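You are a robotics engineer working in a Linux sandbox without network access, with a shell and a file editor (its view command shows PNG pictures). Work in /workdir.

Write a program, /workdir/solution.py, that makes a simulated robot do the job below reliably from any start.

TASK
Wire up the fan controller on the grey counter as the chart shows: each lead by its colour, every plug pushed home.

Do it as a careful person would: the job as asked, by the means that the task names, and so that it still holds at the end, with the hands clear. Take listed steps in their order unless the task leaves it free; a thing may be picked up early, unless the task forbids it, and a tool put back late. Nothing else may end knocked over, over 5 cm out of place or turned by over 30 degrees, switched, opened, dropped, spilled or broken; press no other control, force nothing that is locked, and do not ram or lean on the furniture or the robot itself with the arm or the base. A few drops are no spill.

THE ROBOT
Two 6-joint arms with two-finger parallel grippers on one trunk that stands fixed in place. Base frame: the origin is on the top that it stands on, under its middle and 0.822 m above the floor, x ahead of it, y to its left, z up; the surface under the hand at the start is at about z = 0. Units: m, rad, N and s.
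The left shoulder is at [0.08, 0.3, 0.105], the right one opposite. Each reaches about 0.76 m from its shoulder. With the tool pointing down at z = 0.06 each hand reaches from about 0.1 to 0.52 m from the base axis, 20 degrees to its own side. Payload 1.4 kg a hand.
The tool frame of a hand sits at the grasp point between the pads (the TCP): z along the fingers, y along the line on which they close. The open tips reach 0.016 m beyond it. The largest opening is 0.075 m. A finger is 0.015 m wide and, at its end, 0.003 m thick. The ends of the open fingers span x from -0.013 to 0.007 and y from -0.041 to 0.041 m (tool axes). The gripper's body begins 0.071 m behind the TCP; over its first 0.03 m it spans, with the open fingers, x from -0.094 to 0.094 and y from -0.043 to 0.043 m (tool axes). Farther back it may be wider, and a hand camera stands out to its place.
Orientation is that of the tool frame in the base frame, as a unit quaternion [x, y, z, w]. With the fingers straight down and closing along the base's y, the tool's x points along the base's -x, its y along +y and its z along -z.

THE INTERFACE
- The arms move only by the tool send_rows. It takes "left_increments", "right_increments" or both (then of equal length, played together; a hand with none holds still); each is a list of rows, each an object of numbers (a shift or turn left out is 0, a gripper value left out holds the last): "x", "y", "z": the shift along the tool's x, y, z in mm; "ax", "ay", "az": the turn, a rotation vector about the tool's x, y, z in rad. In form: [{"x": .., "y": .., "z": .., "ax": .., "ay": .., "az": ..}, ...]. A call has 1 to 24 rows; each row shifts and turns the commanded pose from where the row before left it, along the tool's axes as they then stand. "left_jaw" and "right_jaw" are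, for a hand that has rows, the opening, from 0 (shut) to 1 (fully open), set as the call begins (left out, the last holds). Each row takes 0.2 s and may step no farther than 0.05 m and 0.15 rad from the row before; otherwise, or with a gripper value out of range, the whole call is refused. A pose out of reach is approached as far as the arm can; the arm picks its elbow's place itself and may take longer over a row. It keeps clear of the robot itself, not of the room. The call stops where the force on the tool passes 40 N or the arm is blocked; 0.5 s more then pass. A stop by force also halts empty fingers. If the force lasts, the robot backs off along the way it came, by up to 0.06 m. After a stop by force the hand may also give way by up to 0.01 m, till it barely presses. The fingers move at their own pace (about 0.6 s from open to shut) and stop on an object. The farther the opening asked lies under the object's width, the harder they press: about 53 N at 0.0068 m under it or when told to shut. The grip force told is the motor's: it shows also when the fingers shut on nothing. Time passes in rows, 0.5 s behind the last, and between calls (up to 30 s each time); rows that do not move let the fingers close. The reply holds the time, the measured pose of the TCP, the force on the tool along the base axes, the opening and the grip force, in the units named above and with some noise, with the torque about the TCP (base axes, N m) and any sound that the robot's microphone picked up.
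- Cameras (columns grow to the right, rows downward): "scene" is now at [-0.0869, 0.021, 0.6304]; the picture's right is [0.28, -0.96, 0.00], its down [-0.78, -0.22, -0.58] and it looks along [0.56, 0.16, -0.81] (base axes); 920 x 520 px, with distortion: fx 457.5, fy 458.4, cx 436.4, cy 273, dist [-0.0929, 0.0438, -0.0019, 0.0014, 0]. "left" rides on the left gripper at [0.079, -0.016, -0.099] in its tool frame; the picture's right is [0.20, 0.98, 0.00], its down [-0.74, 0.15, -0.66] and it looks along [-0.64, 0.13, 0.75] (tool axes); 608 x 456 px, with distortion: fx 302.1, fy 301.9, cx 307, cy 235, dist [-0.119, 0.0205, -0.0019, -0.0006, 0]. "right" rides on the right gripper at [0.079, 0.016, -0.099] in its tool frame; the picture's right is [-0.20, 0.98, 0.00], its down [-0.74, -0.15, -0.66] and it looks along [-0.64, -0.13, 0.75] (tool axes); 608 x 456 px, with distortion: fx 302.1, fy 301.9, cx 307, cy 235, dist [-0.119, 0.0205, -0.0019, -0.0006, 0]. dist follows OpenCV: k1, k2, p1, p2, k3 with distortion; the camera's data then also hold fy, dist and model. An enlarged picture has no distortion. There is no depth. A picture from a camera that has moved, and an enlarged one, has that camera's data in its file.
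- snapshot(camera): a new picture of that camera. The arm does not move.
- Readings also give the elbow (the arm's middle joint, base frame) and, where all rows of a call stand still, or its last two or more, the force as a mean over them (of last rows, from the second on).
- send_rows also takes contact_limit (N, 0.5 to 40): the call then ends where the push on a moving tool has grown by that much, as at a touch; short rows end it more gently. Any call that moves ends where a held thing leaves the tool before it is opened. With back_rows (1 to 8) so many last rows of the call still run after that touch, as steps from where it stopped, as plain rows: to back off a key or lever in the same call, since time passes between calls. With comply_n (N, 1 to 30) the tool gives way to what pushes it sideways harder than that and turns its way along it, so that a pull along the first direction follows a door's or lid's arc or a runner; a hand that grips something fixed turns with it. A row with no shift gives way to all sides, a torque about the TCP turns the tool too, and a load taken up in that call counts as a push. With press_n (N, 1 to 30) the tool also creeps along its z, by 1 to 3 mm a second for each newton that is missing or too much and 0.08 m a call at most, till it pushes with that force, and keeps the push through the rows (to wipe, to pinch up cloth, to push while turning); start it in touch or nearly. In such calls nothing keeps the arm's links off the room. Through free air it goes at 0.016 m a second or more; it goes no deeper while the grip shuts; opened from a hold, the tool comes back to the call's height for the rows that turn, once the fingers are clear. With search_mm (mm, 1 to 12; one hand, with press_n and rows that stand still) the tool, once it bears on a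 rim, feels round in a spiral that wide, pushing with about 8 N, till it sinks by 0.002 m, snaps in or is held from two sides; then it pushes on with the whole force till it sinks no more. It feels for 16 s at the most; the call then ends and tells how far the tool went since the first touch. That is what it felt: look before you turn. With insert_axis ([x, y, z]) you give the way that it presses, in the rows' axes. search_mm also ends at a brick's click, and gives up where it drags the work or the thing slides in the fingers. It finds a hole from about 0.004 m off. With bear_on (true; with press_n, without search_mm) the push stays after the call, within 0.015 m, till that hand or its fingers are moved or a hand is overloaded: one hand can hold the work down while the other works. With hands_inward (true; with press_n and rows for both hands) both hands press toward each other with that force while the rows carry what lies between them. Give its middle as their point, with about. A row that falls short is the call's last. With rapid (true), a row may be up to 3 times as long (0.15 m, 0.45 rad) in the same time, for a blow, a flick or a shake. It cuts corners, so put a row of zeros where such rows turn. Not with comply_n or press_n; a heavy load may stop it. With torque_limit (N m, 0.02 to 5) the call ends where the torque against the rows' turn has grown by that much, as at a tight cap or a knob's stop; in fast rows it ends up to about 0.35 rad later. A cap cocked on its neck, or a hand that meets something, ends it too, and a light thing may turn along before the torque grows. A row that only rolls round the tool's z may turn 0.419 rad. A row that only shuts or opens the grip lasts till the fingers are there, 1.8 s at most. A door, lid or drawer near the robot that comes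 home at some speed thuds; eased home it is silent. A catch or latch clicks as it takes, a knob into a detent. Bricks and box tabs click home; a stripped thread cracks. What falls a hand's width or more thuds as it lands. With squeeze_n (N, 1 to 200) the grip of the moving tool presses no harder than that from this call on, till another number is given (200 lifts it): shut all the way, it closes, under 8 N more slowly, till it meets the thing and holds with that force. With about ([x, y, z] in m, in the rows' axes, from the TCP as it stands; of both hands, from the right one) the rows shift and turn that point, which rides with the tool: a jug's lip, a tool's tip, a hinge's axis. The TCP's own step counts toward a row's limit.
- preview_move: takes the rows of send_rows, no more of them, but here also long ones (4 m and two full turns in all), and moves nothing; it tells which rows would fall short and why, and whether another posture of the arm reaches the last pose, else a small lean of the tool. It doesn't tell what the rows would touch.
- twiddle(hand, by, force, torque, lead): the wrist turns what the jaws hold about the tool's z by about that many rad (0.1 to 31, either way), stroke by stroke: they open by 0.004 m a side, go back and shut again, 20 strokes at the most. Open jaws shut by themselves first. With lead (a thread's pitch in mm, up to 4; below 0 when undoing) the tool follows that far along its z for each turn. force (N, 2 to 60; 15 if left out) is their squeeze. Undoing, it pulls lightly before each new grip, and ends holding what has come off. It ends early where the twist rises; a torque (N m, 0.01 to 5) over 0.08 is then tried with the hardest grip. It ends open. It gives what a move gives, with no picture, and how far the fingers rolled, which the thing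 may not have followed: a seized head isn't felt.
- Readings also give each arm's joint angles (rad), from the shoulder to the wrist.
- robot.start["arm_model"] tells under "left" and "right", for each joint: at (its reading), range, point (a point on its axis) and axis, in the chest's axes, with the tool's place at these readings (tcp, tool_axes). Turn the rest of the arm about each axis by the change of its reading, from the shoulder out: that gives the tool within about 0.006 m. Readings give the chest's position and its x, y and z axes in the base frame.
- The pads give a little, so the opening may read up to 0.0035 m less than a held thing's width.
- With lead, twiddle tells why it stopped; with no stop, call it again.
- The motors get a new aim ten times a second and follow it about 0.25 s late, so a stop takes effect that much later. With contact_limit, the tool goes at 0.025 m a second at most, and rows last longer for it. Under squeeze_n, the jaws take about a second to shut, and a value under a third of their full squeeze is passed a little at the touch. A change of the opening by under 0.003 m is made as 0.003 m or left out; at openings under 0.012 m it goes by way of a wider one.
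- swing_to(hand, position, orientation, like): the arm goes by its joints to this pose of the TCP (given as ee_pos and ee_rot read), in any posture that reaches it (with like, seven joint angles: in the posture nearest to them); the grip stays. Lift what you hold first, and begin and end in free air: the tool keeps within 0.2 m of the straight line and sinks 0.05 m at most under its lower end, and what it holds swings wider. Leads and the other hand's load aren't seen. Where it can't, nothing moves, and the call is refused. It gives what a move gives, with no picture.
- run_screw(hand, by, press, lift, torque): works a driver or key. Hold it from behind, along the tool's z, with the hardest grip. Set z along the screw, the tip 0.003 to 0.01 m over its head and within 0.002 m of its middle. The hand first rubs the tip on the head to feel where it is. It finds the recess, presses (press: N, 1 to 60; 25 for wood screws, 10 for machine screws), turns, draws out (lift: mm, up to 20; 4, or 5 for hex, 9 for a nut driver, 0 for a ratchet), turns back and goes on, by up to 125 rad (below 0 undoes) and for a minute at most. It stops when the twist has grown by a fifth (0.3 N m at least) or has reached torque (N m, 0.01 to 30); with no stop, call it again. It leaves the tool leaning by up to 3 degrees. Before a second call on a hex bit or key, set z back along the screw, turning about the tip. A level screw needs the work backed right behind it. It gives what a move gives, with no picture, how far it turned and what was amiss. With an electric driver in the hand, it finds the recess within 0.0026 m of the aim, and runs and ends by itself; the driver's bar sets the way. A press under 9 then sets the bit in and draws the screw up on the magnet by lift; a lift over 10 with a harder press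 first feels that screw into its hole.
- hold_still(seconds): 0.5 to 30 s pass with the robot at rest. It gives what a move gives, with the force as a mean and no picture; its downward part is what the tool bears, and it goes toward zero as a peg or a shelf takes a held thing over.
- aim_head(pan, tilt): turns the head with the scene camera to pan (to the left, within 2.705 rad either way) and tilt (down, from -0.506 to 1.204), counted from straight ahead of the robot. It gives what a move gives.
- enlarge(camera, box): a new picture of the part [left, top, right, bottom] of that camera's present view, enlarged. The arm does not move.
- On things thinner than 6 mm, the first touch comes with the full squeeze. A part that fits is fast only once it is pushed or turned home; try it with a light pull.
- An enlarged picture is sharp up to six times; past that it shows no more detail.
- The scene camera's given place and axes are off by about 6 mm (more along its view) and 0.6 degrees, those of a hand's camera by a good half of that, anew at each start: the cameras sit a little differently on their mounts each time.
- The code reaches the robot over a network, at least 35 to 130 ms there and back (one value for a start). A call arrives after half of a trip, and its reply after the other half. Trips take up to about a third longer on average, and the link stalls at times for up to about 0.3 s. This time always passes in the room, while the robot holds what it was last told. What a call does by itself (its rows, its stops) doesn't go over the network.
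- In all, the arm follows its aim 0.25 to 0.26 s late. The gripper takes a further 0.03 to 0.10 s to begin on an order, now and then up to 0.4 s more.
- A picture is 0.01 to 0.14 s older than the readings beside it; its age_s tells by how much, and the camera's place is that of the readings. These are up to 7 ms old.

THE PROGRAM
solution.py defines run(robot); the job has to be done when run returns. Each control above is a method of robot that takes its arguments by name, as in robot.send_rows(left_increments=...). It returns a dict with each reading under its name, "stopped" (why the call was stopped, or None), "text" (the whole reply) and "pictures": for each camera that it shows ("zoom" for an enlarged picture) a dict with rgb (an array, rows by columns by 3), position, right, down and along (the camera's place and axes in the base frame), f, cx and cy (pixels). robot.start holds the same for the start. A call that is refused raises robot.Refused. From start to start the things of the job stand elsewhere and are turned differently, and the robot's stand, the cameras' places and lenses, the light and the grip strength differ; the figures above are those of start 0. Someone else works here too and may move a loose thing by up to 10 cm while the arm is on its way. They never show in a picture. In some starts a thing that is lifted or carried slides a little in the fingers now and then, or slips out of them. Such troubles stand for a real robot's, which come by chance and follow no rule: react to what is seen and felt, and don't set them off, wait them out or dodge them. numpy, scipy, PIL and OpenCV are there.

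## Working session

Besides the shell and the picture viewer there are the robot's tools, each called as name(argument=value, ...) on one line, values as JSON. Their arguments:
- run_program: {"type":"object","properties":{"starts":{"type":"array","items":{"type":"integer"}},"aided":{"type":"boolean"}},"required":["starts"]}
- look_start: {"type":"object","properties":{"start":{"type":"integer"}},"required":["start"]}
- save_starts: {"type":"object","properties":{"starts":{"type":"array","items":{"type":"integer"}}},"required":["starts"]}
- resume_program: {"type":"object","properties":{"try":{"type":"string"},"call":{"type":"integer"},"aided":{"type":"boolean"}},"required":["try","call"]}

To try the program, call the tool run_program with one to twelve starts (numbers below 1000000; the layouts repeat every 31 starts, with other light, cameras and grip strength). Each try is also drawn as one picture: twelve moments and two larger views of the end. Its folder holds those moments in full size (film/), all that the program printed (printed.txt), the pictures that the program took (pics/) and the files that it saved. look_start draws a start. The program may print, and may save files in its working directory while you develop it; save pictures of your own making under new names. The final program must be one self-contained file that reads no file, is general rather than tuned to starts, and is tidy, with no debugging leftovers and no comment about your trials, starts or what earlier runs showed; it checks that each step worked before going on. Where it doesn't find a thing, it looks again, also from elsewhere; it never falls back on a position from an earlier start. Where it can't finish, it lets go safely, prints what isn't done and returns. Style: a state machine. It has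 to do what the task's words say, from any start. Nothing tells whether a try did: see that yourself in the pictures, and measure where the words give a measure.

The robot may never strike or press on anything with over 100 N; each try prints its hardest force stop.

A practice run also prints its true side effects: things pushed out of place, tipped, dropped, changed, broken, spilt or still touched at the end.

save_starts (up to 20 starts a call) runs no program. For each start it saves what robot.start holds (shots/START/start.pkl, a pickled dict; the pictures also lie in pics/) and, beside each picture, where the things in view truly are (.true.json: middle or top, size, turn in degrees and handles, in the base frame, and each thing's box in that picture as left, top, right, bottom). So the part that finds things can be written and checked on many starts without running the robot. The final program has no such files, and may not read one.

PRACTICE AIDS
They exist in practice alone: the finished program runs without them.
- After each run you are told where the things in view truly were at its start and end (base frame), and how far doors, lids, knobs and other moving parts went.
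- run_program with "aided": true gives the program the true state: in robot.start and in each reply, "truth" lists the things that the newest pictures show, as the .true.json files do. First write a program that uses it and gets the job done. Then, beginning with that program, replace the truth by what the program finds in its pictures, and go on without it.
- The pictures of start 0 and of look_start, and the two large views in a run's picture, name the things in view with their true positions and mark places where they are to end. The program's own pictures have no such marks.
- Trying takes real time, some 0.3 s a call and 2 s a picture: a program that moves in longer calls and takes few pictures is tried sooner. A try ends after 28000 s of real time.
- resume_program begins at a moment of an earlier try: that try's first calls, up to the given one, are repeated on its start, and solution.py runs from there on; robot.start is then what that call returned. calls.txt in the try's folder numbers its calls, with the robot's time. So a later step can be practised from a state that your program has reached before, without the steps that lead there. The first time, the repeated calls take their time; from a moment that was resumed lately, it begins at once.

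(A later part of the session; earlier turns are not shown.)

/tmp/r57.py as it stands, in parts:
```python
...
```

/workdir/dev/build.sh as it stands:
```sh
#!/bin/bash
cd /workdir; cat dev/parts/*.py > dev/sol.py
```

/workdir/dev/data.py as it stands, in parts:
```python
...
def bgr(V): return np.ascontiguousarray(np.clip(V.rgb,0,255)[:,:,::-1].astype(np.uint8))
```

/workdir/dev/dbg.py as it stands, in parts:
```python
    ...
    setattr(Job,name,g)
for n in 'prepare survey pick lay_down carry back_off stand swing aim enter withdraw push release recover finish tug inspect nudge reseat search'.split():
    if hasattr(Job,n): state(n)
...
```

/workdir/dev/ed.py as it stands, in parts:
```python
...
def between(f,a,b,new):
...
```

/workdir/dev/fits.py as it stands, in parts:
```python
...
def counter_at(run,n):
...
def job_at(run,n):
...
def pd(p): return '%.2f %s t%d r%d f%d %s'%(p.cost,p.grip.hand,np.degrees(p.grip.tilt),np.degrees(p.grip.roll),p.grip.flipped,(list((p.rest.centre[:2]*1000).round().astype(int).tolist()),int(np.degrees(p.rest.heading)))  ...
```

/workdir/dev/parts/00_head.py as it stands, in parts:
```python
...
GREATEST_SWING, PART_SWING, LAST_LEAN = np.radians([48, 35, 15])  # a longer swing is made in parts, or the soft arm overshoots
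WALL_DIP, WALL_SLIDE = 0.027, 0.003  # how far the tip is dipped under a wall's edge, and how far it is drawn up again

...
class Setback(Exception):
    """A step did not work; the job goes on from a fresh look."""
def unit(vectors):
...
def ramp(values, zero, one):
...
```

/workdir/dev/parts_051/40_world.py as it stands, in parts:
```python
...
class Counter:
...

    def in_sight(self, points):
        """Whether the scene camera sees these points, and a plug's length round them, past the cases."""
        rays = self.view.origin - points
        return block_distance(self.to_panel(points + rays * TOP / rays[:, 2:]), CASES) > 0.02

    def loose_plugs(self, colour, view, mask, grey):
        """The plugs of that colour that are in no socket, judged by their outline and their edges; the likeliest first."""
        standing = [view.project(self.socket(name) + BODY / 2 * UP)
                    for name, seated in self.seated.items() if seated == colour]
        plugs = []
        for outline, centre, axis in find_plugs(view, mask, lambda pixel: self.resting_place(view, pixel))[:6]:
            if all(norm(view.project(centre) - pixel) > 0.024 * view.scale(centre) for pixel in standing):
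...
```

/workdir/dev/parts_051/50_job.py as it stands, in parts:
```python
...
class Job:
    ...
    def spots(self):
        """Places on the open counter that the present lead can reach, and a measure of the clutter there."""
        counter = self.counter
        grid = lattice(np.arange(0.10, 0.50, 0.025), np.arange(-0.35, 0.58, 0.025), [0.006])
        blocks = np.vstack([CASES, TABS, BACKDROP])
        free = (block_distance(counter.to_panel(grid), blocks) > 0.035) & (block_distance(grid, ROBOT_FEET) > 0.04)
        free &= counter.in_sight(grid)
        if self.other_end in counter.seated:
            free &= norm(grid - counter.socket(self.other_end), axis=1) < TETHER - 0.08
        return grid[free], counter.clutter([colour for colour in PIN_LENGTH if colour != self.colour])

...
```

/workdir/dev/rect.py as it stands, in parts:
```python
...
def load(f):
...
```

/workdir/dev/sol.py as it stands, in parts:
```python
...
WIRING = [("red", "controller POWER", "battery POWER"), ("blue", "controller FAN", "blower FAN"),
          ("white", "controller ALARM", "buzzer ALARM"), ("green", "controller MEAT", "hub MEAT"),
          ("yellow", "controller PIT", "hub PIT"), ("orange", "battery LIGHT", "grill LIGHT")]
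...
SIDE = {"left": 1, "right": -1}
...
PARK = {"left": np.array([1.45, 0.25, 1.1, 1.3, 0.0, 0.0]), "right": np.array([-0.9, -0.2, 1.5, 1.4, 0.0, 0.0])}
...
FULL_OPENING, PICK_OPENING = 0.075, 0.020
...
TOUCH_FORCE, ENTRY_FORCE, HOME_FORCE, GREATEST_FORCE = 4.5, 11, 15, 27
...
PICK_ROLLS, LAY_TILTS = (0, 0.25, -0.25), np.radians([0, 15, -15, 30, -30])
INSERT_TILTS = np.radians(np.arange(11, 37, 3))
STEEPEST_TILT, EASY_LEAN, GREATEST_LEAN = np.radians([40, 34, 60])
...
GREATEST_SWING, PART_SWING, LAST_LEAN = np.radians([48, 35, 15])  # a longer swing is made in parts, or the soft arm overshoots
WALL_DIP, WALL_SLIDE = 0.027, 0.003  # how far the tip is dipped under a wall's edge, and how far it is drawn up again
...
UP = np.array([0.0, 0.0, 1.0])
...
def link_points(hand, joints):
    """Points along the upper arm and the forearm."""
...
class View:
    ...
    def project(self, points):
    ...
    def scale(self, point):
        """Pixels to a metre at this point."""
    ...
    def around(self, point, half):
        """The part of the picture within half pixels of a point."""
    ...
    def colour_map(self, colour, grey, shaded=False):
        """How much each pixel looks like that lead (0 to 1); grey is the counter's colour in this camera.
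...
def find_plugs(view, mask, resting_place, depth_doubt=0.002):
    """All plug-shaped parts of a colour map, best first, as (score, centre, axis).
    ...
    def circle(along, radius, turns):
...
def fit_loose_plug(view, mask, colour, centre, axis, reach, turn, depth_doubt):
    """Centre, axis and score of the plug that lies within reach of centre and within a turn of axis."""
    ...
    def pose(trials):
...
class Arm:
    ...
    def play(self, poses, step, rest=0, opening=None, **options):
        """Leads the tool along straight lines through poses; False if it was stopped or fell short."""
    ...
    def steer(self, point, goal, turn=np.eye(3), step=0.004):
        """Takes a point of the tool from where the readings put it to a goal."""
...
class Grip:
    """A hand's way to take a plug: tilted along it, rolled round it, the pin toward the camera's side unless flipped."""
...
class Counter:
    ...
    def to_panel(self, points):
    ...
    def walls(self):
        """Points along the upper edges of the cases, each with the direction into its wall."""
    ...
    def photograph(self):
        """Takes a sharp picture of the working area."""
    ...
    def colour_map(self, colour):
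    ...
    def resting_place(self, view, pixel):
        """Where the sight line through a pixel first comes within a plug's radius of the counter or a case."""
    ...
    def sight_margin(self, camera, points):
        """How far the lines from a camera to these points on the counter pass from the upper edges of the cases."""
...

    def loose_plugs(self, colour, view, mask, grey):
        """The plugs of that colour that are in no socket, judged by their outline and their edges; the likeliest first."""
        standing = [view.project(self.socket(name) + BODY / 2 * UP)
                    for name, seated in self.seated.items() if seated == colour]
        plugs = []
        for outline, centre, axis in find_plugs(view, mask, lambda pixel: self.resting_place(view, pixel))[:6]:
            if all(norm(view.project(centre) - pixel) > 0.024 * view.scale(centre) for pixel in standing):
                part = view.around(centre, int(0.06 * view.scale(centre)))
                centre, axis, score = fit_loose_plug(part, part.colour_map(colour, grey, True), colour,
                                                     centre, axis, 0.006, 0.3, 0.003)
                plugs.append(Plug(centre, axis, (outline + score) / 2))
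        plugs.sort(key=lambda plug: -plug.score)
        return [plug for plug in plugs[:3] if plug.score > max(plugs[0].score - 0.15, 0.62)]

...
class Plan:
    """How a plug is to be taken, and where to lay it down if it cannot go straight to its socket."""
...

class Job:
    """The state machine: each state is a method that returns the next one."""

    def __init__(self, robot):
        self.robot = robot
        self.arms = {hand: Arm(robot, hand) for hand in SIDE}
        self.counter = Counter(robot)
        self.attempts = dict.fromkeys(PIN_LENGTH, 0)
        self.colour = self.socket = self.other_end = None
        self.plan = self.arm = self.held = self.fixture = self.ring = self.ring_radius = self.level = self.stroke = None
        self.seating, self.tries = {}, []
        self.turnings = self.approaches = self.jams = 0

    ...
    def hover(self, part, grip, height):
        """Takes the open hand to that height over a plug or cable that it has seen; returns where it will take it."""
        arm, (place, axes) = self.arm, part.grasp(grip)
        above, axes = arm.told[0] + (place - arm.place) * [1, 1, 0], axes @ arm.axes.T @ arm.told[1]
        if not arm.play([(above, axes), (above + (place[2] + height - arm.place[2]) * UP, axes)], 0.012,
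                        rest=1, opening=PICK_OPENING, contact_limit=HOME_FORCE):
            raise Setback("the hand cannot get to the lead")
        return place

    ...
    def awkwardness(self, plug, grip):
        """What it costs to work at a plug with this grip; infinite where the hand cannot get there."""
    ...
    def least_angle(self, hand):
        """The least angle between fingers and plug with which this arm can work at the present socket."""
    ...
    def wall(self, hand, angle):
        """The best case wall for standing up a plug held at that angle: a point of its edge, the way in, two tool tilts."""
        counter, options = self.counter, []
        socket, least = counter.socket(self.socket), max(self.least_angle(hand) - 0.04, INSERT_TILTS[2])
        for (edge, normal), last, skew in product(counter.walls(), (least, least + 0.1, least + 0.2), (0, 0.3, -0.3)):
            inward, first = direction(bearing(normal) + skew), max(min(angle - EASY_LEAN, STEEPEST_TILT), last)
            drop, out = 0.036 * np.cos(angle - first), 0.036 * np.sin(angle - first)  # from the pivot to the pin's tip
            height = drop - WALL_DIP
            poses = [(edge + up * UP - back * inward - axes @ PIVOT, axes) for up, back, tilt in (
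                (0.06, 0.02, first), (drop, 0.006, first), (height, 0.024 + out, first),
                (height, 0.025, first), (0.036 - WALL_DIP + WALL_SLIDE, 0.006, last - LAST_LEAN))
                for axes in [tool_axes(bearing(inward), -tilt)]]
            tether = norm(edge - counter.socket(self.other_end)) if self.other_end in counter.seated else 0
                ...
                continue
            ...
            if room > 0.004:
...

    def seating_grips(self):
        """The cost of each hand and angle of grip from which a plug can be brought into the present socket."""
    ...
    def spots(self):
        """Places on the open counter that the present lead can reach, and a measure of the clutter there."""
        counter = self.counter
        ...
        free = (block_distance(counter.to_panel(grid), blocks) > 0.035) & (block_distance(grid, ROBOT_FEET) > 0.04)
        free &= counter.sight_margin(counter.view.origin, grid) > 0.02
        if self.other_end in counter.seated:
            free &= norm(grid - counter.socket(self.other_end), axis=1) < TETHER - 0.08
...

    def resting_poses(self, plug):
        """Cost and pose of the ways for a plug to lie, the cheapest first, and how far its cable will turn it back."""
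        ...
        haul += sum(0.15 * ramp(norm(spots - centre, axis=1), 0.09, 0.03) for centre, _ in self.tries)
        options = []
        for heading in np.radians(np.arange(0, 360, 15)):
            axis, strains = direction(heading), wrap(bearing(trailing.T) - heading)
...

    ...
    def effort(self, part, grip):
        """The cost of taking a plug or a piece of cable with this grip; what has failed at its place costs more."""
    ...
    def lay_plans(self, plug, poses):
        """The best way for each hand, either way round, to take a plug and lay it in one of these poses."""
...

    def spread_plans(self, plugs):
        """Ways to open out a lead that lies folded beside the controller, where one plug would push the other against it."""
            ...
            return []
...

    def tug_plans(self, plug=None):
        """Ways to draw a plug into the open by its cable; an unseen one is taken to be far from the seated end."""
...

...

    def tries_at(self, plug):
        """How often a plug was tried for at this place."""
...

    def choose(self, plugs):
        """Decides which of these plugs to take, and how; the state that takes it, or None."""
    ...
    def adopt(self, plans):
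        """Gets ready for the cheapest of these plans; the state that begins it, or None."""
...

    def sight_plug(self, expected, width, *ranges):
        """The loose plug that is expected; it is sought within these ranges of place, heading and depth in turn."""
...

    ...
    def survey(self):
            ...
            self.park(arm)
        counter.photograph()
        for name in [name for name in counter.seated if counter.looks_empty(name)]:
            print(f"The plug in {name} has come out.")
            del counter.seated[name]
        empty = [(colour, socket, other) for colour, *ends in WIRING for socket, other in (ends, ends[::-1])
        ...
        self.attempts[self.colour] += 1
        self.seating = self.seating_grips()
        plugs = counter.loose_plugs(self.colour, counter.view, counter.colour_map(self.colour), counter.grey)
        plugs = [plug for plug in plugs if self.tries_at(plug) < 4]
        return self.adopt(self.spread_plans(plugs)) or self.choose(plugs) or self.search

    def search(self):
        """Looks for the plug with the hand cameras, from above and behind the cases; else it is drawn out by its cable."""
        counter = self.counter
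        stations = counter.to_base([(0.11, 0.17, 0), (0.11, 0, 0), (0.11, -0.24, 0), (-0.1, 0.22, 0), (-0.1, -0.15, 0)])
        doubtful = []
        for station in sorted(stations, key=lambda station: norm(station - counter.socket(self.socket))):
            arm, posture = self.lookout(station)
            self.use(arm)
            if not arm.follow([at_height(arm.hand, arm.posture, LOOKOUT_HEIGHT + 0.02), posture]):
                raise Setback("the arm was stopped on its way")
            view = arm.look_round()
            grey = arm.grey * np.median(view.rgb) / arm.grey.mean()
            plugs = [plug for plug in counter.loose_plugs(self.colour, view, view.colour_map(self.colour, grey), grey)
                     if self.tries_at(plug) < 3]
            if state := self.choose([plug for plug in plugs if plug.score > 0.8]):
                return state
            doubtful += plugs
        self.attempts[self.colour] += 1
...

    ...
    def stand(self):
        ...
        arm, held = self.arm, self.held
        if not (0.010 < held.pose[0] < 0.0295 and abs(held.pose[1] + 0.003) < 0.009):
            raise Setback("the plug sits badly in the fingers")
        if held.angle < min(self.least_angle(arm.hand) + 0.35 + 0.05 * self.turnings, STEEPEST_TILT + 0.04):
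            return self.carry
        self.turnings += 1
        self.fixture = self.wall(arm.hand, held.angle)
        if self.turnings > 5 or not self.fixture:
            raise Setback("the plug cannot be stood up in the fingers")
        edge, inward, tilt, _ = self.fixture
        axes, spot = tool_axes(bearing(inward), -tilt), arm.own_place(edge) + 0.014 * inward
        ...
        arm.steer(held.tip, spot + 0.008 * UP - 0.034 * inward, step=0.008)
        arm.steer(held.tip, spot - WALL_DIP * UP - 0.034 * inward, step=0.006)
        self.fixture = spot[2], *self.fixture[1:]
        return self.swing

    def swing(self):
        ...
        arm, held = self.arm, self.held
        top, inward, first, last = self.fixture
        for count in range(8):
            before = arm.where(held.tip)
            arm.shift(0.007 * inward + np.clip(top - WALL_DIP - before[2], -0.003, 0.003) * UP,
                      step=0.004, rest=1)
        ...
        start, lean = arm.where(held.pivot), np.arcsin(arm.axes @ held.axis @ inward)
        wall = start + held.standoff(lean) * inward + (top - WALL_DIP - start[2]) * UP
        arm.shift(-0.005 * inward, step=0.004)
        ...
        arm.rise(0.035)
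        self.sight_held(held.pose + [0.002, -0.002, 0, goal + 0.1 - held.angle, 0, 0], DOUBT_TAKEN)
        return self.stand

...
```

```bash
cd /workdir; python /tmp/r57.py 059; grep -h RESULT runs/059_*/log.txt | sed 's/.*RESULT//' | awk '$7!="LOST"{a[$1]=a[$1]" "int($3)">"int($7)} $7=="LOST"{a[$1]=a[$1]" "int($3)">L"substr($8,1,1)} END{for(k in a) print k,a[k]}'
```

```text
144
0 48 angle 71 lost 17 final-last mean 4.4 sd 8.1 >20: 0 reach 21.1>23.2 off -2.3>-5.1
    lost: [('1:183', 70, 21, -5), ('1:1271', 81, 18, -2), ('11:166', 88, 23, -1), ('11:792', 67, 18, 2), ('11:959', 82, 25, 2), ('11:1387', 68, 18, -3), ('11:1695', 78, 20, -5), ('113:772', 95, 23, -1), ('113:969', 81, 22, -4), ('113:1220', 86, 22, -3), ('113:1423', 68, 17, -6), ('18:945', 62, 20, -5), ('7:517', 69, 21, -4), ('7:1248', 82, 19, -2), ('9:881', 60, 22, -4), ('9:1048', 85, 18, -2), ('9:1257', 88, 22, -1)]
1 48 angle 70 lost 6 final-last mean 15.7 sd 26.3 >20: 9 reach 21.0>23.3 off -3.3>-4.9
    lost: [('1:756', 64, 20, -6), ('1:1519', 74, 23, -4), ('11:59', 70, 19, -3), ('113:1499', 75, 22, -6), ('113:1661', 63, 20, -1), ('18:1366', 67, 21, -1)]
2 48 angle 69 lost 1 final-last mean 24.7 sd 26.1 >20: 21 reach 21.1>22.6 off -3.4>-4.3
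    lost: [('113:927', 63, 24, -3)]
0  70>LT 68>8 66>15 67>26 75>10 70>15 81>LF 58>8 88>LF 71>21 72>19 67>LF 82>LF 43>23 68>LF 78>LF 71>18 66>21 64>13 95>LF 81>LF 86>LF 68>LF 48>24 90>26 71>29 91>32 65>3 62>LF 62>28 71>35 62>33 70>30 62>23 69>LF 69>21 63>30 70>28 82>LF 77>27 64>28 59>20 71>19 83>22 60>LF 85>LF 88>LF 81>8
1  67>12 64>15 69>7 64>LF 80>79 74>56 63>19 74>LF 70>LF 95>94 65>15 64>15 86>28 46>25 68>15 73>45 96>95 64>10 66>4 85>9 63>10 62>17 75>LF 63>LF 64>34 56>22 65>29 66>32 69>36 71>31 67>LF 65>28 101>101 70>26 64>20 71>25 89>21 72>18 60>23 46>26 92>92 64>16 72>15 69>46 61>17 90>89 67>27 71>29
2  77>55 93>92 79>77 83>82 87>88 63>14 75>72 64>20 67>50 65>23 72>16 67>52 70>22 46>16 65>19 72>72 65>62 78>65 63>14 75>57 63>LF 86>86 62>7 56>11 82>81 65>24 72>70 78>79 64>29 70>31 69>28 66>67 67>67 70>25 70>56 61>22 69>29 69>20 60>25 68>16 76>49 64>16 63>8 62>13 65>61 64>17 63>22 58>34
```

```bash
cd /workdir && grep -n "def colour_map" -A32 dev/parts/20_vision.py; grep -n "def find_plugs" -A48 dev/parts/20_vision.py; cat dev/fits.py
```

```text
44:    def colour_map(self, colour, grey, shaded=False):
45-        """How much each pixel looks like that lead (0 to 1); grey is the counter's colour in this camera.
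46-
47-        Where white may be shaded, every grey counts as 1 and what is brighter than its surroundings as 2.
48-        """
49-        rgb = np.minimum(cv2.GaussianBlur(self.rgb, (0, 0), 0.7) / grey, 255 / grey.max()).astype(np.float32)
50-        hue, saturation, value = cv2.split(cv2.cvtColor(rgb, cv2.COLOR_RGB2HSV))
51-        if colour == "white":
52-            if shaded:
53-                return (ramp(value, 0.15, 0.3) * ramp(saturation, 0.45, 0.3)
54-                        * (1 + ramp(value / np.median(value), 1.15, 1.45)))
55-            brightness = rgb.mean(axis=2)
56-            sheen = np.maximum(cv2.medianBlur(np.minimum(80 * brightness, 255).astype(np.uint8), 71) / np.float32(80), 1)
57-            return ramp(brightness / sheen, 1.13, 1.32) * ramp(saturation, 0.30, 0.20)
58-        low, high = HUES[colour]
59-        hue = (hue + 60) % 360 - 60
60-        return (ramp(hue, low - 3, low + 2) * ramp(hue, high + 3, high - 2)
61-                * ramp(saturation * np.maximum(value, 1), 0.2, 0.4) * ramp(value, 0.2, 0.4))
62-
63-    def edge_map(self, floor=0.035):
64-        """Edge tensors (xx, xy, yy) that reach 1 on any clear edge, faint or strong."""
65-        image = cv2.GaussianBlur(np.sqrt(self.rgb + 10), (0, 0), 1.2)
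66-        dx, dy = (cv2.Sobel(image, cv2.CV_32F, i, 1 - i, scale=0.125) for i in (1, 0))
67-        tensor = np.dstack([(a * b).mean(axis=2) for a, b in ((dx, dx), (dx, dy), (dy, dy))])
68-        strongest = cv2.dilate(tensor[..., 0] + tensor[..., 2], np.ones((7, 7), np.uint8))
69-        return tensor / (strongest + floor ** 2)[..., None]
70-
71-
72-def stitch(views):
73-    """One view from several overlapping enlargements of the same camera, brought to the first one's exposure."""
74-    focal = views[0].focal
75-    low = np.min([-view.centre / view.focal for view in views], axis=0)
76-    high = np.max([(np.array(view.rgb.shape[1::-1]) - view.centre) / view.focal for view in views], axis=0)
165:def find_plugs(view, mask, resting_place, depth_doubt=0.002):
166-    """All plug-shaped parts of a colour map, best first, as (score, centre, axis).
167-
168-    resting_place(pixel) tells where a plug seen at that pixel would lie.
169-    """
170-    thickness = cv2.distanceTransform((mask > 0.4).astype(np.uint8), cv2.DIST_L2, 5)
171-    smooth = cv2.GaussianBlur(thickness, (0, 0), 1.5)
172-    rows, columns = np.nonzero((smooth >= cv2.dilate(smooth, np.ones((5, 5), np.uint8))) & (thickness > 2))
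173-    seeds = []
174-    for index in np.argsort(-thickness[rows, columns]):
175-        place = resting_place(np.array([columns[index], rows[index]]))
176-        if place is None or not 0.0031 < thickness[rows[index], columns[index]] / view.scale(place) < 0.011:
177-            continue
178-        if len(seeds) < 120 and all(norm(place - other) > 0.009 for other in seeds):
179-            seeds.append(place)
180-    heading, rise, shift = (grid.ravel() for grid in np.meshgrid(
181-        np.radians(np.arange(0, 360, 10)), [0, -0.6, -1.1], np.linspace(-0.009, 0.009, 7)))
182-    found = []
183-    for seed in seeds:
184-        axes = direction(heading, rise)
185-        centres = seed + shift[:, None] * axes
186-        scores = outline_score(view, mask, centres, axes, 0.002) + 0.05 * rise
187-        best = scores.argmax()
188-        if scores[best] < 0.45:
189-            continue
190-        basis = np.vstack([view.axes[:2], unit(seed - view.origin)])
191-
192-        def score(trials, gap):
193-            return (outline_score(view, mask, centres[best] + trials[:, :3] @ basis, direction(*trials[:, 3:].T), gap)
194-                    - 0.01 * (trials[:, 2] / depth_doubt) ** 2 - 0.08 * abs(trials[:, 4]))
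195-
196-        pose = [0, 0, 0, heading[best], rise[best]]
197-        pose, _ = climb(lambda t: score(t, 0.0014), pose, [0.002, 0.002, depth_doubt, 0.12, 0.2], 6, 100)
198-        value = score(pose[None], 0.0018)[0]
199-        pose, _ = climb(lambda t: score(t, 0.0007), pose, [0.0007, 0.0007, depth_doubt / 2, 0.04, 0.1], 6, 100)
200-        found.append((value, centres[best] + pose[:3] @ basis, direction(*pose[3:])))
201-    found.sort(key=lambda plug: -plug[0])
202-    distinct = []
203-    for plug in found:
204-        if all(norm(view.project(plug[1]) - view.project(other[1])) > 0.0095 * view.scale(plug[1])
205-               for other in distinct):
206-            distinct.append(plug)
207-    return distinct
208-
209-
210-def find_cable(view, mask, middle, reach):
211-    """Straight pieces of cable round a point, taken to lie on the counter, as (centre, axis); the clearest first."""
212-    steps = np.arange(-reach, reach, 0.0015)
213-    points = lattice(middle[0] + steps, middle[1] + steps, [CABLE_RADIUS])
import sys; sys.path.insert(0,'/workdir/dev')
from data import *
np.set_printoptions(precision=2,suppress=True,linewidth=200)
def fit(run,n,tag='held'):
    f=glob.glob('/workdir/runs/%s/fits/%04d_%s.pkl'%(run,n,tag))[0]; return fitf(f)
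def fitf(f):
    j,o,a,fo,c,grey,colour,(args,r)=pickle.load(open(f,'rb'))
    return View(cv2.imdecode(j,1)[:,:,::-1].astype(np.float32),o,a,fo,c),grey,colour,args,r
def draw(view,p,colour):
    im=bgr(view)
    A,B=[c[0] for c in ridge_points(view,*held_pose(p[None]),p[5:],(0,BODY))]
    for a,b in [*zip(A,B),*zip(A,A[1:]),*zip(B,B[1:])]: cv2.line(im,tuple((a*16).astype(int)),tuple((b*16).astype(int)),(255,0,255),1,cv2.LINE_AA,4)
    return im
def pic(run,call):
    d=sorted(glob.glob('/workdir/runs/%s'%run))[-1]
    ks=[int(l.split()[0]) for l in open(d+'/calls.txt') if l.split()[-1]=='enlarge']
    fs=sorted(glob.glob(d+'/pics/*_zoom.png'),key=lambda f:int(f.split('/')[-1].split('_')[0]))
    return View.of(load(fs[ks.index(call)-len(ks)]))
class Un(pickle.Unpickler):
    def find_class(s,m,n): return type(n,(),{}) if m in('__main__','dbg') else super().find_class(m,n)
def counter_at(run,n):
    d=Un(open(glob.glob('/workdir/runs/%s/st/%d.pkl'%(run,n))[0],'rb')).load(); c=Counter(None); vars(c).update(d['counter'])
    (j,*cam),fixed=pickle.load(open(d['view'],'rb')); c.view=View(cv2.imdecode(j,1)[:,:,::-1].astype(np.float32),*cam)
    c.fixed_colours={k:np.unpackbits(v)[:s[0]*s[1]].reshape(s)>0 for k,(v,s) in fixed.items()}; c.maps={}
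    return c,d
def crop(V,p,half=70):
    u=np.maximum(V.project(p).astype(int)-half,0); return View(V.rgb[u[1]:u[1]+2*half,u[0]:u[0]+2*half],V.origin,V.axes,V.focal,V.centre-u)
def job_at(run,n):
    class R: start=pickle.load(open('/workdir/shots/0/start.pkl','rb'))
    j=Job(R); j.counter,d=counter_at(run,n); vars(j).update(d['job'])
    for h,a in j.arms.items(): vars(a).update(d['arms'][h])
    j.arm=j.arms.get(d['hand']); return j
def pd(p): return '%.2f %s t%d r%d f%d %s'%(p.cost,p.grip.hand,np.degrees(p.grip.tilt),np.degrees(p.grip.roll),p.grip.flipped,(list((p.rest.centre[:2]*1000).round().astype(int).tolist()),int(np.degrees(p.rest.heading))) if p.rest else '')
```

```bash
cd /workdir && cat > /tmp/q34.py <<'E'
import sys; sys.path.insert(0,'/workdir/dev')
from fits import *
c,d=counter_at('058_start113',443); V=c.view
print(c.grey,V.rgb.max(axis=(0,1)))
m=c.colour_map('white'); raw=V.colour_map('white',c.grey)
box=np.s_[200:460,1000:1460]
cv2.imwrite('/workdir/view/m0.png',np.hstack([bgr(V)[box],np.dstack([m*255]*3)[box].astype(np.uint8),np.dstack([raw*255]*3)[box].astype(np.uint8)]))
for s,ce,ax in find_plugs(V,m,lambda p:c.resting_place(V,p))[:6]:
    part=V.around(ce,int(0.06*V.scale(ce))); r=fit_loose_plug(part,part.colour_map('white',c.grey,True),'white',ce,ax,0.006,0.3,0.003)
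    print(round(s,2),(ce*1000).round(),round(r[2],2))
print(V.rgb[358:366,1205:1230].mean(axis=1).round(), V.rgb[385,1205:1230].mean(axis=0))
E
python /tmp/q34.py
```

```text
[134.79 148.28 152.38] [255. 255. 255.]
0.67 [465. -50.   2.] 0.67
[[148. 158. 161.]
 [174. 185. 188.]
 [206. 218. 219.]
 [217. 229. 231.]
 [225. 238. 239.]
 [213. 225. 226.]
 [187. 199. 199.]
 [182. 193. 193.]] [133.64 148.04 151.52]
```

View /workdir/view/m0.png

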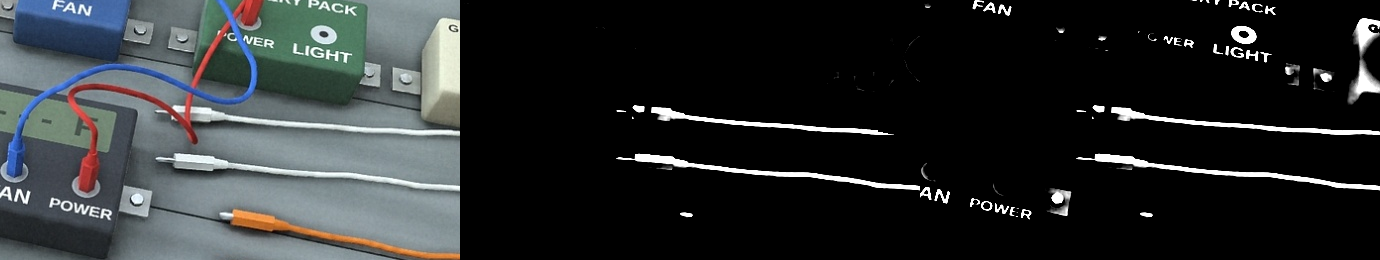

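```bash
cd /workdir && cat > /tmp/q35.py <<'E'
import sys; sys.path.insert(0,'/workdir/dev')
from fits import *
import json,sol,re
from multiprocessing import Pool
runs={}
for r in sorted(glob.glob('/workdir/runs/05[1-9]_start*')):
    st=sorted(int(f.split('/')[-1][:-4]) for f in glob.glob(r+'/st/[0-9]*.pkl'))
    if len(st)>2 and st[1]<40: runs[int(r.split('start')[1])]=(r.split('/')[-1],st[1])
def one(n):
    c,d=counter_at(*runs[n]); T=json.load(open(glob.glob('/workdir/shots/%d/pics/*scene.true.json'%(n%31))[0])); T=T if isinstance(T,list) else T.get('things',T)
    tr=[np.array(t['centre']) for t in T if t['name']=='white plug']; V=c.view; m=c.colour_map('white'); out=[]
    for s,ce,ax in find_plugs(V,m,lambda p:c.resting_place(V,p))[:6]:
        part=V.around(ce,int(0.06*V.scale(ce))); r=fit_loose_plug(part,part.colour_map('white',c.grey,True),'white',ce,ax,0.006,0.3,0.003)
        out.append('%s%.2f/%.2f'%('*' if min(norm((r[0]-t)[:2]) for t in tr)<0.02 and r[1][1]>0.7 else ' ',s,r[2]))
    return '%3d '%n+' '.join(out)
with Pool(2) as p: print('\n'.join(p.map(one,sorted(runs))))
E
python /tmp/q35.py; sed -i 's/not 0.0031 < thickness/not 0.0022 < thickness/; s/scores\[best\] < 0.45/scores[best] < 0.4/' dev/sol.py; time python /tmp/q35.py; sed -n 118,163p dev/parts/20_vision.py
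```

```text
  0 *0.99/0.96 *0.99/0.96
  1 *0.97/0.93 *0.91/0.92  0.63/0.48  0.61/0.37
  2 *0.98/0.93 *0.95/0.97
  3 *0.98/0.94 *0.98/0.93
  4 *0.95/0.89 *0.92/0.77
  5 *0.93/0.97
  7 *0.99/0.90 *0.95/0.91
  9 *0.98/0.94 *0.94/0.97
 10 *0.93/0.71
 11 *0.99/0.98 *0.98/0.92
 13 *0.98/0.93 *0.93/0.91
 18 *0.97/0.70 *0.91/0.64
 94  0.93/0.92 *0.92/0.93
 95 *1.00/0.90 *0.98/0.81  0.54/0.44
 97 *0.99/0.98 *0.94/0.96  0.69/0.45  0.58/0.39  0.51/0.45
113 *0.94/0.96 *0.79/0.92
115 *0.97/0.84 *0.84/0.73
119 *0.97/0.96 *0.97/0.93
  0 *0.99/0.96 *0.99/0.96  0.45/0.39  0.45/0.43  0.40/0.40
  1 *0.97/0.93 *0.91/0.92  0.63/0.48  0.61/0.37  0.51/0.41  0.44/0.38
  2 *0.98/0.93 *0.95/0.97  0.48/0.37  0.46/0.44  0.46/0.53
  3 *0.98/0.94 *0.98/0.93  0.50/0.40  0.45/0.42  0.44/0.43
  4 *0.95/0.89 *0.92/0.77  0.41/0.46
  5 *0.93/0.97 *0.88/0.88  0.42/0.42
  7 *0.99/0.90 *0.95/0.91  0.47/0.37
  9 *0.98/0.94 *0.94/0.97  0.48/0.38  0.46/0.43
 10 *0.93/0.71 *0.42/0.69
 11 *0.99/0.98 *0.98/0.92  0.69/0.60  0.52/0.43  0.44/0.49
 13 *0.98/0.93 *0.93/0.91  0.48/0.40  0.46/0.44  0.40/0.54
 18 *0.97/0.70 *0.91/0.64
 94  0.93/0.92 *0.92/0.93  0.55/0.41  0.49/0.39  0.47/0.46  0.43/0.48
 95 *1.00/0.90 *0.98/0.81  0.54/0.44  0.47/0.39
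 97 *0.99/0.98 *0.94/0.96  0.69/0.45  0.58/0.39  0.57/0.43  0.51/0.45
113 *0.94/0.96 *0.79/0.92  0.45/0.60
115 *0.97/0.84 *0.84/0.73  0.43/0.38
119 *0.97/0.96 *0.97/0.93  0.50/0.42  0.43/0.42  0.38/0.34
    for _ in range(rounds):
        steps = random.standard_normal((count, len(mean))) @ np.linalg.cholesky(shape).T
        trials = np.vstack([best, mean, mean + steps * spread])
        scores = score(trials)
        order = np.argsort(-scores)[:count // 7]
        best, top = trials[order[0]], scores[order[0]]
        offsets = (trials[order] - mean) / spread
        shape = 0.25 * shape + 0.75 * offsets.T @ offsets / len(order) + 1e-10 * np.eye(len(mean))
        mean = trials[order].mean(axis=0)
    return best, top


# --------------------------------------------------------------------------- plugs in pictures

def facing_frame(view, centres, axes):
    """Unit vectors across a plug: one sideways in the picture, one toward the camera."""
    side = unit(np.cross(axes, view.origin - centres))
    return side, np.cross(side, axes)


def outline_score(view, mask, centres, axes, gap):
    """How well plug bodies (axes point to the pin) fill a colour map, with gap metres of play."""
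    side, toward = facing_frame(view, centres, axes)
    slant = np.sum(axes * unit(view.origin - centres), axis=1)[:, None]
    stretch = 1 / np.sqrt(np.maximum(1 - slant ** 2, 0.15))
    along, cap = np.linspace(-1, 1, 6) * (BODY / 2 - 0.002), np.array([-0.7, 0, 0.7])

    def colour(lengthwise, across, depth=0.0):
        lengthwise, across, depth = (np.broadcast_to(part, np.broadcast(lengthwise, across, depth, slant).shape)
                                     for part in (lengthwise, across, depth))
        points = (centres[:, None] + lengthwise[..., None] * axes[:, None]
                  + across[..., None] * side[:, None] + depth[..., None] * toward[:, None])
        return sample(mask, view.project(points)).mean(axis=1)

    def end(sign, shift):
        bulge = -sign * np.sign(slant) * np.sqrt(1 - cap ** 2) * RADIUS
        return sign * (BODY / 2 + shift * stretch), cap * RADIUS, bulge

    flanks = [colour(along, sign * (RADIUS - gap)) - colour(along, sign * (RADIUS + gap)) for sign in (1, -1)]
    front = colour(*end(1, -gap)) - colour(*end(1, gap))
    shoulders = colour(*end(-1, -gap)) - sum(colour(-BODY / 2 - (gap + 0.002) * stretch, sign * (RADIUS + 0.0003))
                                             for sign in (1, -1)) / 2
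    tail = colour(-BODY / 2 - np.array([0.004, 0.008, 0.012, 0.016]), 0.0)
    nose = colour(BODY / 2 + RADIUS * abs(slant) * stretch + np.array([0.004, 0.008]), 0.0)
    return (1.5 * sum(flanks) + 1.5 * front + shoulders + 1.5 * tail + colour(along, 0.0) - 0.7 * nose) / 8

real	0m8.910s
user	0m16.591s
sys	0m0.335s
```

```bash
cd /workdir && cat > /tmp/q36.py <<'E'
import sys; sys.path.insert(0,'/workdir/dev')
from fits import *
ims=[]
for r in ('058_start115','058_start94'):
    j=job_at(r,20); c=j.counter; V=c.view; im=bgr(V); m=c.fixed_colours['white']; im[m]=im[m]*0.7+[0,0,70]
    j.tries=[]
    for p in j.spots()[0]: cv2.circle(im,tuple(V.project(p).astype(int)),3,(255,0,255),-1)
    for y in np.arange(-0.3,0.61,0.1): cv2.putText(im,'%.1f'%y,tuple(V.project(np.array([0.25,y,0])).astype(int)),0,0.8,(0,0,0),2)
    ims.append(cv2.resize(im,(900,int(900*im.shape[0]/im.shape[1])),interpolation=cv2.INTER_AREA)[:480])
h=min(i.shape[0] for i in ims); cv2.imwrite('/workdir/view/m0.png',np.hstack([i[:h] for i in ims]))
E
python /tmp/q36.py
```

```text
(no output)
```

View /workdir/view/m0.png

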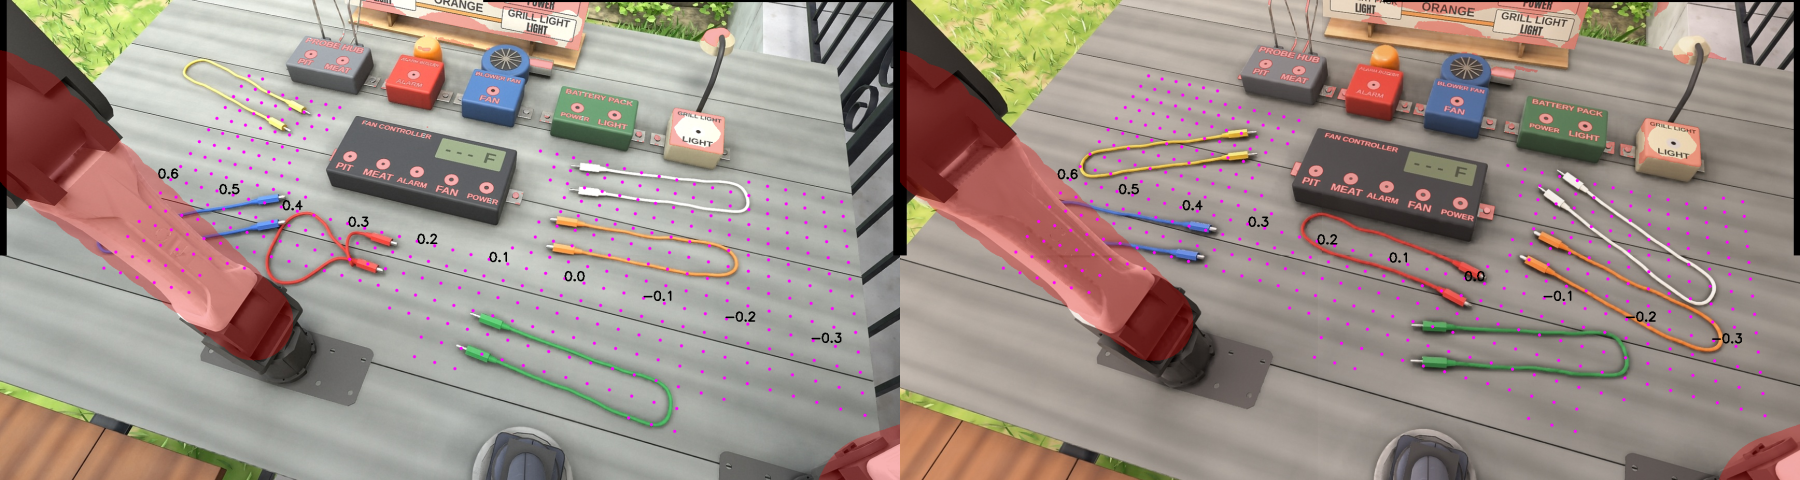

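```bash
cd /workdir && python - <<'E'
import sys; sys.path.insert(0,'dev'); from ed import *
sub(V,'not 0.0031 < thickness','not 0.0022 < thickness'); sub(V,'scores[best] < 0.45','scores[best] < 0.4')
sub(H,"WALL_DIP, WALL_SLIDE = 0.027, 0.003  # how far the tip is dipped under a wall's edge, and how far it is drawn up again","WALL_SLIDE = 0.003  # how far the tip is drawn up the wall in a swing")
sub(J,'''class Job:
''','''def wall_dip(angle):
    """How far a plug's tip goes under a wall's edge: the less, the more easily it rides over if the arm overshoots."""
    return 0.012 + 0.014 * ramp(angle, 1.05, 1.3)


class Job:
''')
sub(J,"max(self.least_angle(hand) - 0.04, INSERT_TILTS[2])","np.clip(self.least_angle(hand) + 0.14, 0.35, 0.66)")
sub(J,"product(counter.walls(), (least, least + 0.1, least + 0.2), (0, 0.3, -0.3)):","product(counter.walls(), np.arange(least, 0.7, 0.1)[:3], (0, 0.3, -0.3)):")
sub(J,"height = drop - WALL_DIP","height = drop - wall_dip(angle)")
sub(J,"(0.036 - WALL_DIP + WALL_SLIDE, 0.006, last - LAST_LEAN))","(0.036 - wall_dip(angle) + WALL_SLIDE, 0.006, last - LAST_LEAN))")
between(J,"        if not (0.010 < held.pose[0] < 0.0295","        edge, inward, tilt, _ = self.fixture",'''        if not (0.010 < held.pose[0] < 0.0295 and abs(held.pose[1] + 0.003) < 0.009):
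            raise Setback("the plug sits badly in the fingers")
        self.fixture = self.wall(arm.hand, held.angle)
        if held.angle < min((self.fixture[3] if self.fixture else np.inf) + 0.2 + 0.05 * self.turnings, STEEPEST_TILT + 0.04):
            return self.carry
        self.turnings += 1
        if self.turnings > 5 or not self.fixture or held.pivot[0] < -0.0085 - 0.001 * (self.turnings - 1):
            raise Setback("the plug cannot be stood up in the fingers")
''')
sub(J,'''        arm.steer(held.tip, spot - WALL_DIP * UP - 0.034 * inward, step=0.006)
        self.fixture = spot[2], *self.fixture[1:]
''','''        spot[2] -= wall_dip(held.angle) + 0.004 * max(self.turnings - 2, 0)
        arm.steer(held.tip, spot - 0.034 * inward, step=0.006)
        self.fixture = spot[2], *self.fixture[1:]
''')
sub(J,"        top, inward, first, last = self.fixture","        level, inward, first, last = self.fixture")
sub(J,"np.clip(top - WALL_DIP - before[2], -0.003, 0.003)","np.clip(level - before[2], -0.003, 0.003)")
sub(J,"(top - WALL_DIP - start[2]) * UP","(level - start[2]) * UP")
sub(J,"[0.002, -0.002, 0, goal + 0.1 - held.angle, 0, 0]","[0.002, -0.002, 0, goal + 0.05 - held.angle, 0, 0]")
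# hover: a touch is no failure
sub(J,'''        if not arm.play([(above, axes), (above + (place[2] + height - arm.place[2]) * UP, axes)], 0.012,
                        rest=1, opening=PICK_OPENING, contact_limit=HOME_FORCE):
''','''        way = [(above, axes), (above + (place[2] + height - arm.place[2]) * UP, axes)]
        if not arm.play(way, 0.012, rest=1, opening=PICK_OPENING, contact_limit=HOME_FORCE) and not arm.stopped:
''')
# hidden spots
sub(W,'''    def loose_plugs(self''','''    def in_sight(self, points):
        """Which of these points on the counter the scene camera sees past the cases and the parked arms."""
        links = np.vstack([link_points(hand, PARK[hand]) for hand in SIDE]) - self.view.origin
        passing = norm(np.cross(unit(points - self.view.origin)[:, None], links), axis=2).min(axis=1)
        return (passing > 0.055) & (self.sight_margin(self.view.origin, points) > 0.02)

    def in_the_open(self, plug):
        """Whether a plug lies well in front of the controller, where no arch will hang and no case is in the way."""
        return self.to_panel(plug.centre)[0] < -0.075

    def loose_plugs(self''')
sub(J,"        free &= counter.sight_margin(counter.view.origin, grid) > 0.02\n","        free &= counter.in_sight(grid)\n")
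sub(J,'''        options = []
        for heading in np.radians(np.arange(0, 360, 15)):''','''        for other in self.plugs[:2]:
            if norm(other.centre - plug.centre) > 0.02:
                haul += 0.3 * ramp(norm(spots - other.centre, axis=1), 0.12, 0.05)
                haul += 0.2 * ramp(norm(spots - other.centre + 0.07 * other.axis, axis=1), 0.07, 0.03)
        options = []
        for heading in np.radians(np.arange(0, 360, 15)):''')
sub(J,"        self.seating, self.tries = {}, []","        self.seating, self.plugs, self.tries = {}, [], []\n        self.clearings = 4")
between(J,"    def spread_plans(self","    def tug_plans(",'''    def leaves_well(self, plug, other):
        """Whether a lead's other plug will stay where it can be taken, while this one goes to the present socket."""
        return self.counter.in_the_open(other) and (norm(other.centre - plug.centre) > 0.11
                                                    or norm(other.centre - self.counter.socket(self.socket)) > 0.22)

    def spread_plans(self, plug, other):
        """Ways to open a lead out: one plug is laid well away from the other, which can then go to the present socket."""
        socket = self.counter.socket(self.socket)
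        return self.lay_plans(plug, [(cost, rest, spring) for cost, rest, spring in self.resting_poses(plug)
                                     if 0.18 < norm(rest.centre - other.centre) < 0.3 and 0.13 < norm(rest.centre - socket) < 0.33
                                     and self.counter.to_panel(rest.centre)[0] < -0.11])

    def clearing_plans(self, plug):
        """Ways for the right hand to lay a plug in the open on its own side."""
        poses = [(cost, rest) for cost, rest, _ in self.resting_poses(plug)
                 if np.all(self.counter.to_panel(rest.centre)[:2] < [-0.085, -0.22])]
        for cost, rest in poses:
            grips = [Grip("right", tilt, 0, flipped) for tilt, flipped in product(LAY_TILTS, (False, True))]
            if plans := [Plan(cost + effort, plug, grip, rest) for grip in grips
                         if self.awkwardness(rest, grip) < 0.05 and (effort := self.effort(plug, grip)) < np.inf]:
                return plans
        return []

''')
between(J,"        self.seating = self.seating_grips()\n","    def search(self):",'''        self.seating = self.seating_grips()
        plugs = [plug for plug in self.find_plugs() if self.tries_at(plug) < 4]
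        if self.other_end not in counter.seated and len(plugs) > 1 and self.attempts[self.colour] < 7:
            pairs = plugs[:2], plugs[1::-1]
            if state := (self.choose([plug for plug, other in pairs if self.leaves_well(plug, other)])
                         or self.adopt([plan for pair in pairs for plan in self.spread_plans(*pair)])):
                return state
        return self.choose(plugs) or self.search

    def clear_away(self):
        """Takes the plugs that lie behind the controller's right end into the open, before arches hang over them."""
        for self.colour, self.socket, self.other_end in WIRING[2:]:
            for plug in sorted(self.find_plugs()[:2], key=lambda plug: plug.centre[0]):
                x, y, _ = self.counter.to_panel(plug.centre)
                if plug.score > 0.72 and x > 0.04 and -0.32 < y < 0 and (state := self.adopt(self.clearing_plans(plug))):
                    self.clearings -= 1
                    return state
        self.clearings = 0
        self.tries.clear()
        return self.survey

''')
sub(J,'''        counter.photograph()
        for name in [name''','''        counter.photograph()
        if self.clearings:
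            return self.clear_away
        for name in [name''')
sub(J,'''    def sight_plug(self, expected''','''    def sight_plug(self, expected''')
sub(J,'''    def tries_at(self, plug):''','''    def find_plugs(self):
        """The loose plugs of the present lead in the scene picture."""
        counter = self.counter
        self.plugs = counter.loose_plugs(self.colour, counter.view, counter.colour_map(self.colour), counter.grey)
        return self.plugs

    def tries_at(self, plug):''')
sub(D,"reseat search'","reseat search clear_away confirm sweep'")
E
sh dev/build.sh; cat > /tmp/q31.py <<'E'
import sys,time; sys.path.insert(0,'/workdir/dev')
from fits import *
from multiprocessing import Pool
def one(s):
    j=job_at('058_start%d'%s,20); c=j.counter; j.tries=[]; j.clearings=4; j.use=lambda a:None; out=[str(s)]; t=time.time()
    r=j.clear_away(); out.append('  clear %s %s %s %ds'%(j.colour,(c.to_panel(j.plan.plug.centre)*1000).round()[:2],pd(j.plan),time.time()-t))
    for j.colour,j.socket,j.other_end in WIRING:
        t=time.time(); j.tries=[]; j.seating=j.seating_grips(); ps=j.find_plugs()
        if len(ps)<2: out.append('  %s only %d'%(j.colour,len(ps))); continue
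        pairs=ps[:2],ps[1::-1]; good=[p for p,o in pairs if j.leaves_well(p,o)]
        if good: out.append('  %s direct %d'%(j.colour,len(good)))
        else:
            pl=sorted([q for pair in pairs for q in j.spread_plans(*pair)],key=lambda q:q.cost)
            out.append('  %s spread %s %s %ds'%(j.colour,[(p.centre[:2]*1000).round().astype(int).tolist() for p in ps[:2]],pl and ((pl[0].plug.centre[:2]*1000).round(),pd(pl[0])),time.time()-t))
    return '\n'.join(out)
with Pool(2) as p: print('\n'.join(p.map(one,(94,95,97,113,115,119))))
E
python /tmp/q31.py
```

```text
94
  clear white [  65. -224.] 0.27 right t0 r0 f1 ([250, -100], 90) 1s
  red spread [[261, -4], [220, 7]] (array([220.,   7.]), '0.99 right t0 r0 f0 ([100, -100], -135)') 4s
  blue direct 2
  white spread [[405, -95], [452, -120]] (array([405., -95.]), '1.03 right t0 r0 f1 ([225, -50], 119)') 3s
  green direct 2
  yellow spread [[398, 380], [358, 361]] (array([358., 361.]), '1.02 left t0 r0 f0 ([225, 300], -135)') 3s
  orange spread [[295, -83], [338, -97]] [] 3s
95
  clear white [  65. -257.] 0.29 right t0 r0 f1 ([175, -50], 105) 1s
  red spread [[217, 82], [173, 93]] (array([173.,  93.]), '0.98 left t0 r0 f1 ([125, -75], -105)') 4s
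  blue direct 2
  white spread [[442, -92], [402, -77]] (array([402., -77.]), '1.08 left t-29 r0 f0 ([175, 0], 119)') 2s
  green direct 1
  yellow spread [[384, 356], [425, 374]] (array([384., 356.]), '1.15 left t0 r0 f0 ([225, 350], -120)') 3s
  orange spread [[299, -86], [338, -60]] [] 2s
97
  clear white [  69. -254.] 0.20 right t0 r0 f1 ([225, -25], 135) 1s
  red spread [[250, 96], [209, 111]] (array([250.,  96.]), '0.99 left t0 r0 f1 ([200, -75], -105)') 3s
  blue direct 2
  white spread [[436, -29], [395, -27]] (array([395., -27.]), '1.03 left t-14 r0 f0 ([200, 0], 135)') 2s
  green direct 2
  yellow spread [[368, 467], [409, 450]] (array([368., 467.]), '1.18 left t0 r0 f0 ([200, 425], -105)') 3s
  orange spread [[304, -19], [349, -20]] (array([304., -19.]), '1.03 right t0 r0 f1 ([200, -125], 165)') 3s
113
  clear white [  72. -174.] 0.29 right t14 r0 f0 ([200, -100], 119) 0s
  red spread [[162, 60], [201, 80]] (array([162.,  60.]), '0.97 left t0 r0 f1 ([175, -100], -75)') 3s
  blue direct 2
  white spread [[457, -39], [419, -48]] (array([419., -48.]), '1.02 right t14 r0 f0 ([225, 0], 135)') 2s
  green direct 1
  yellow spread [[402, 330], [355, 324]] (array([355., 324.]), '1.03 left t0 r0 f0 ([200, 425], -165)') 3s
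  orange spread [[373, -94], [329, -95]] (array([329., -95.]), '1.10 right t14 r0 f0 ([225, -225], 119)') 2s
115
  clear white [  59. -234.] 0.18 right t-14 r0 f1 ([250, 0], 119) 1s
  red spread [[240, 247], [197, 249]] (array([197., 249.]), '1.10 right t-29 r0 f0 ([200, -50], -90)') 3s
  blue direct 2
  white spread [[439, 0], [396, -6]] (array([396.,  -6.]), '1.00 left t-14 r0 f0 ([225, 25], 135)') 2s
  green direct 2
  yellow spread [[391, 479], [433, 467]] (array([391., 479.]), '1.14 left t0 r0 f0 ([225, 450], -135)') 3s
  orange spread [[292, 10], [336, 14]] (array([292.,  10.]), '1.16 right t0 r0 f1 ([225, -150], 165)') 3s
119
  clear white [  73. -180.] 0.61 right t0 r0 f1 ([150, -150], 105) 1s
  red spread [[90, 112], [130, 95]] (array([130.,  95.]), '1.64 left t-29 r0 f1 ([150, -75], -105)') 4s
  blue direct 1
  white spread [[393, -67], [353, -50]] (array([353., -50.]), '1.04 right t-14 r0 f1 ([150, -25], 135)') 4s
  green direct 2
  yellow spread [[335, 341], [375, 336]] (array([335., 341.]), '1.60 left t0 r0 f0 ([150, 150], 150)') 4s
  orange spread [[221, -69], [268, -72]] [] 2s
```

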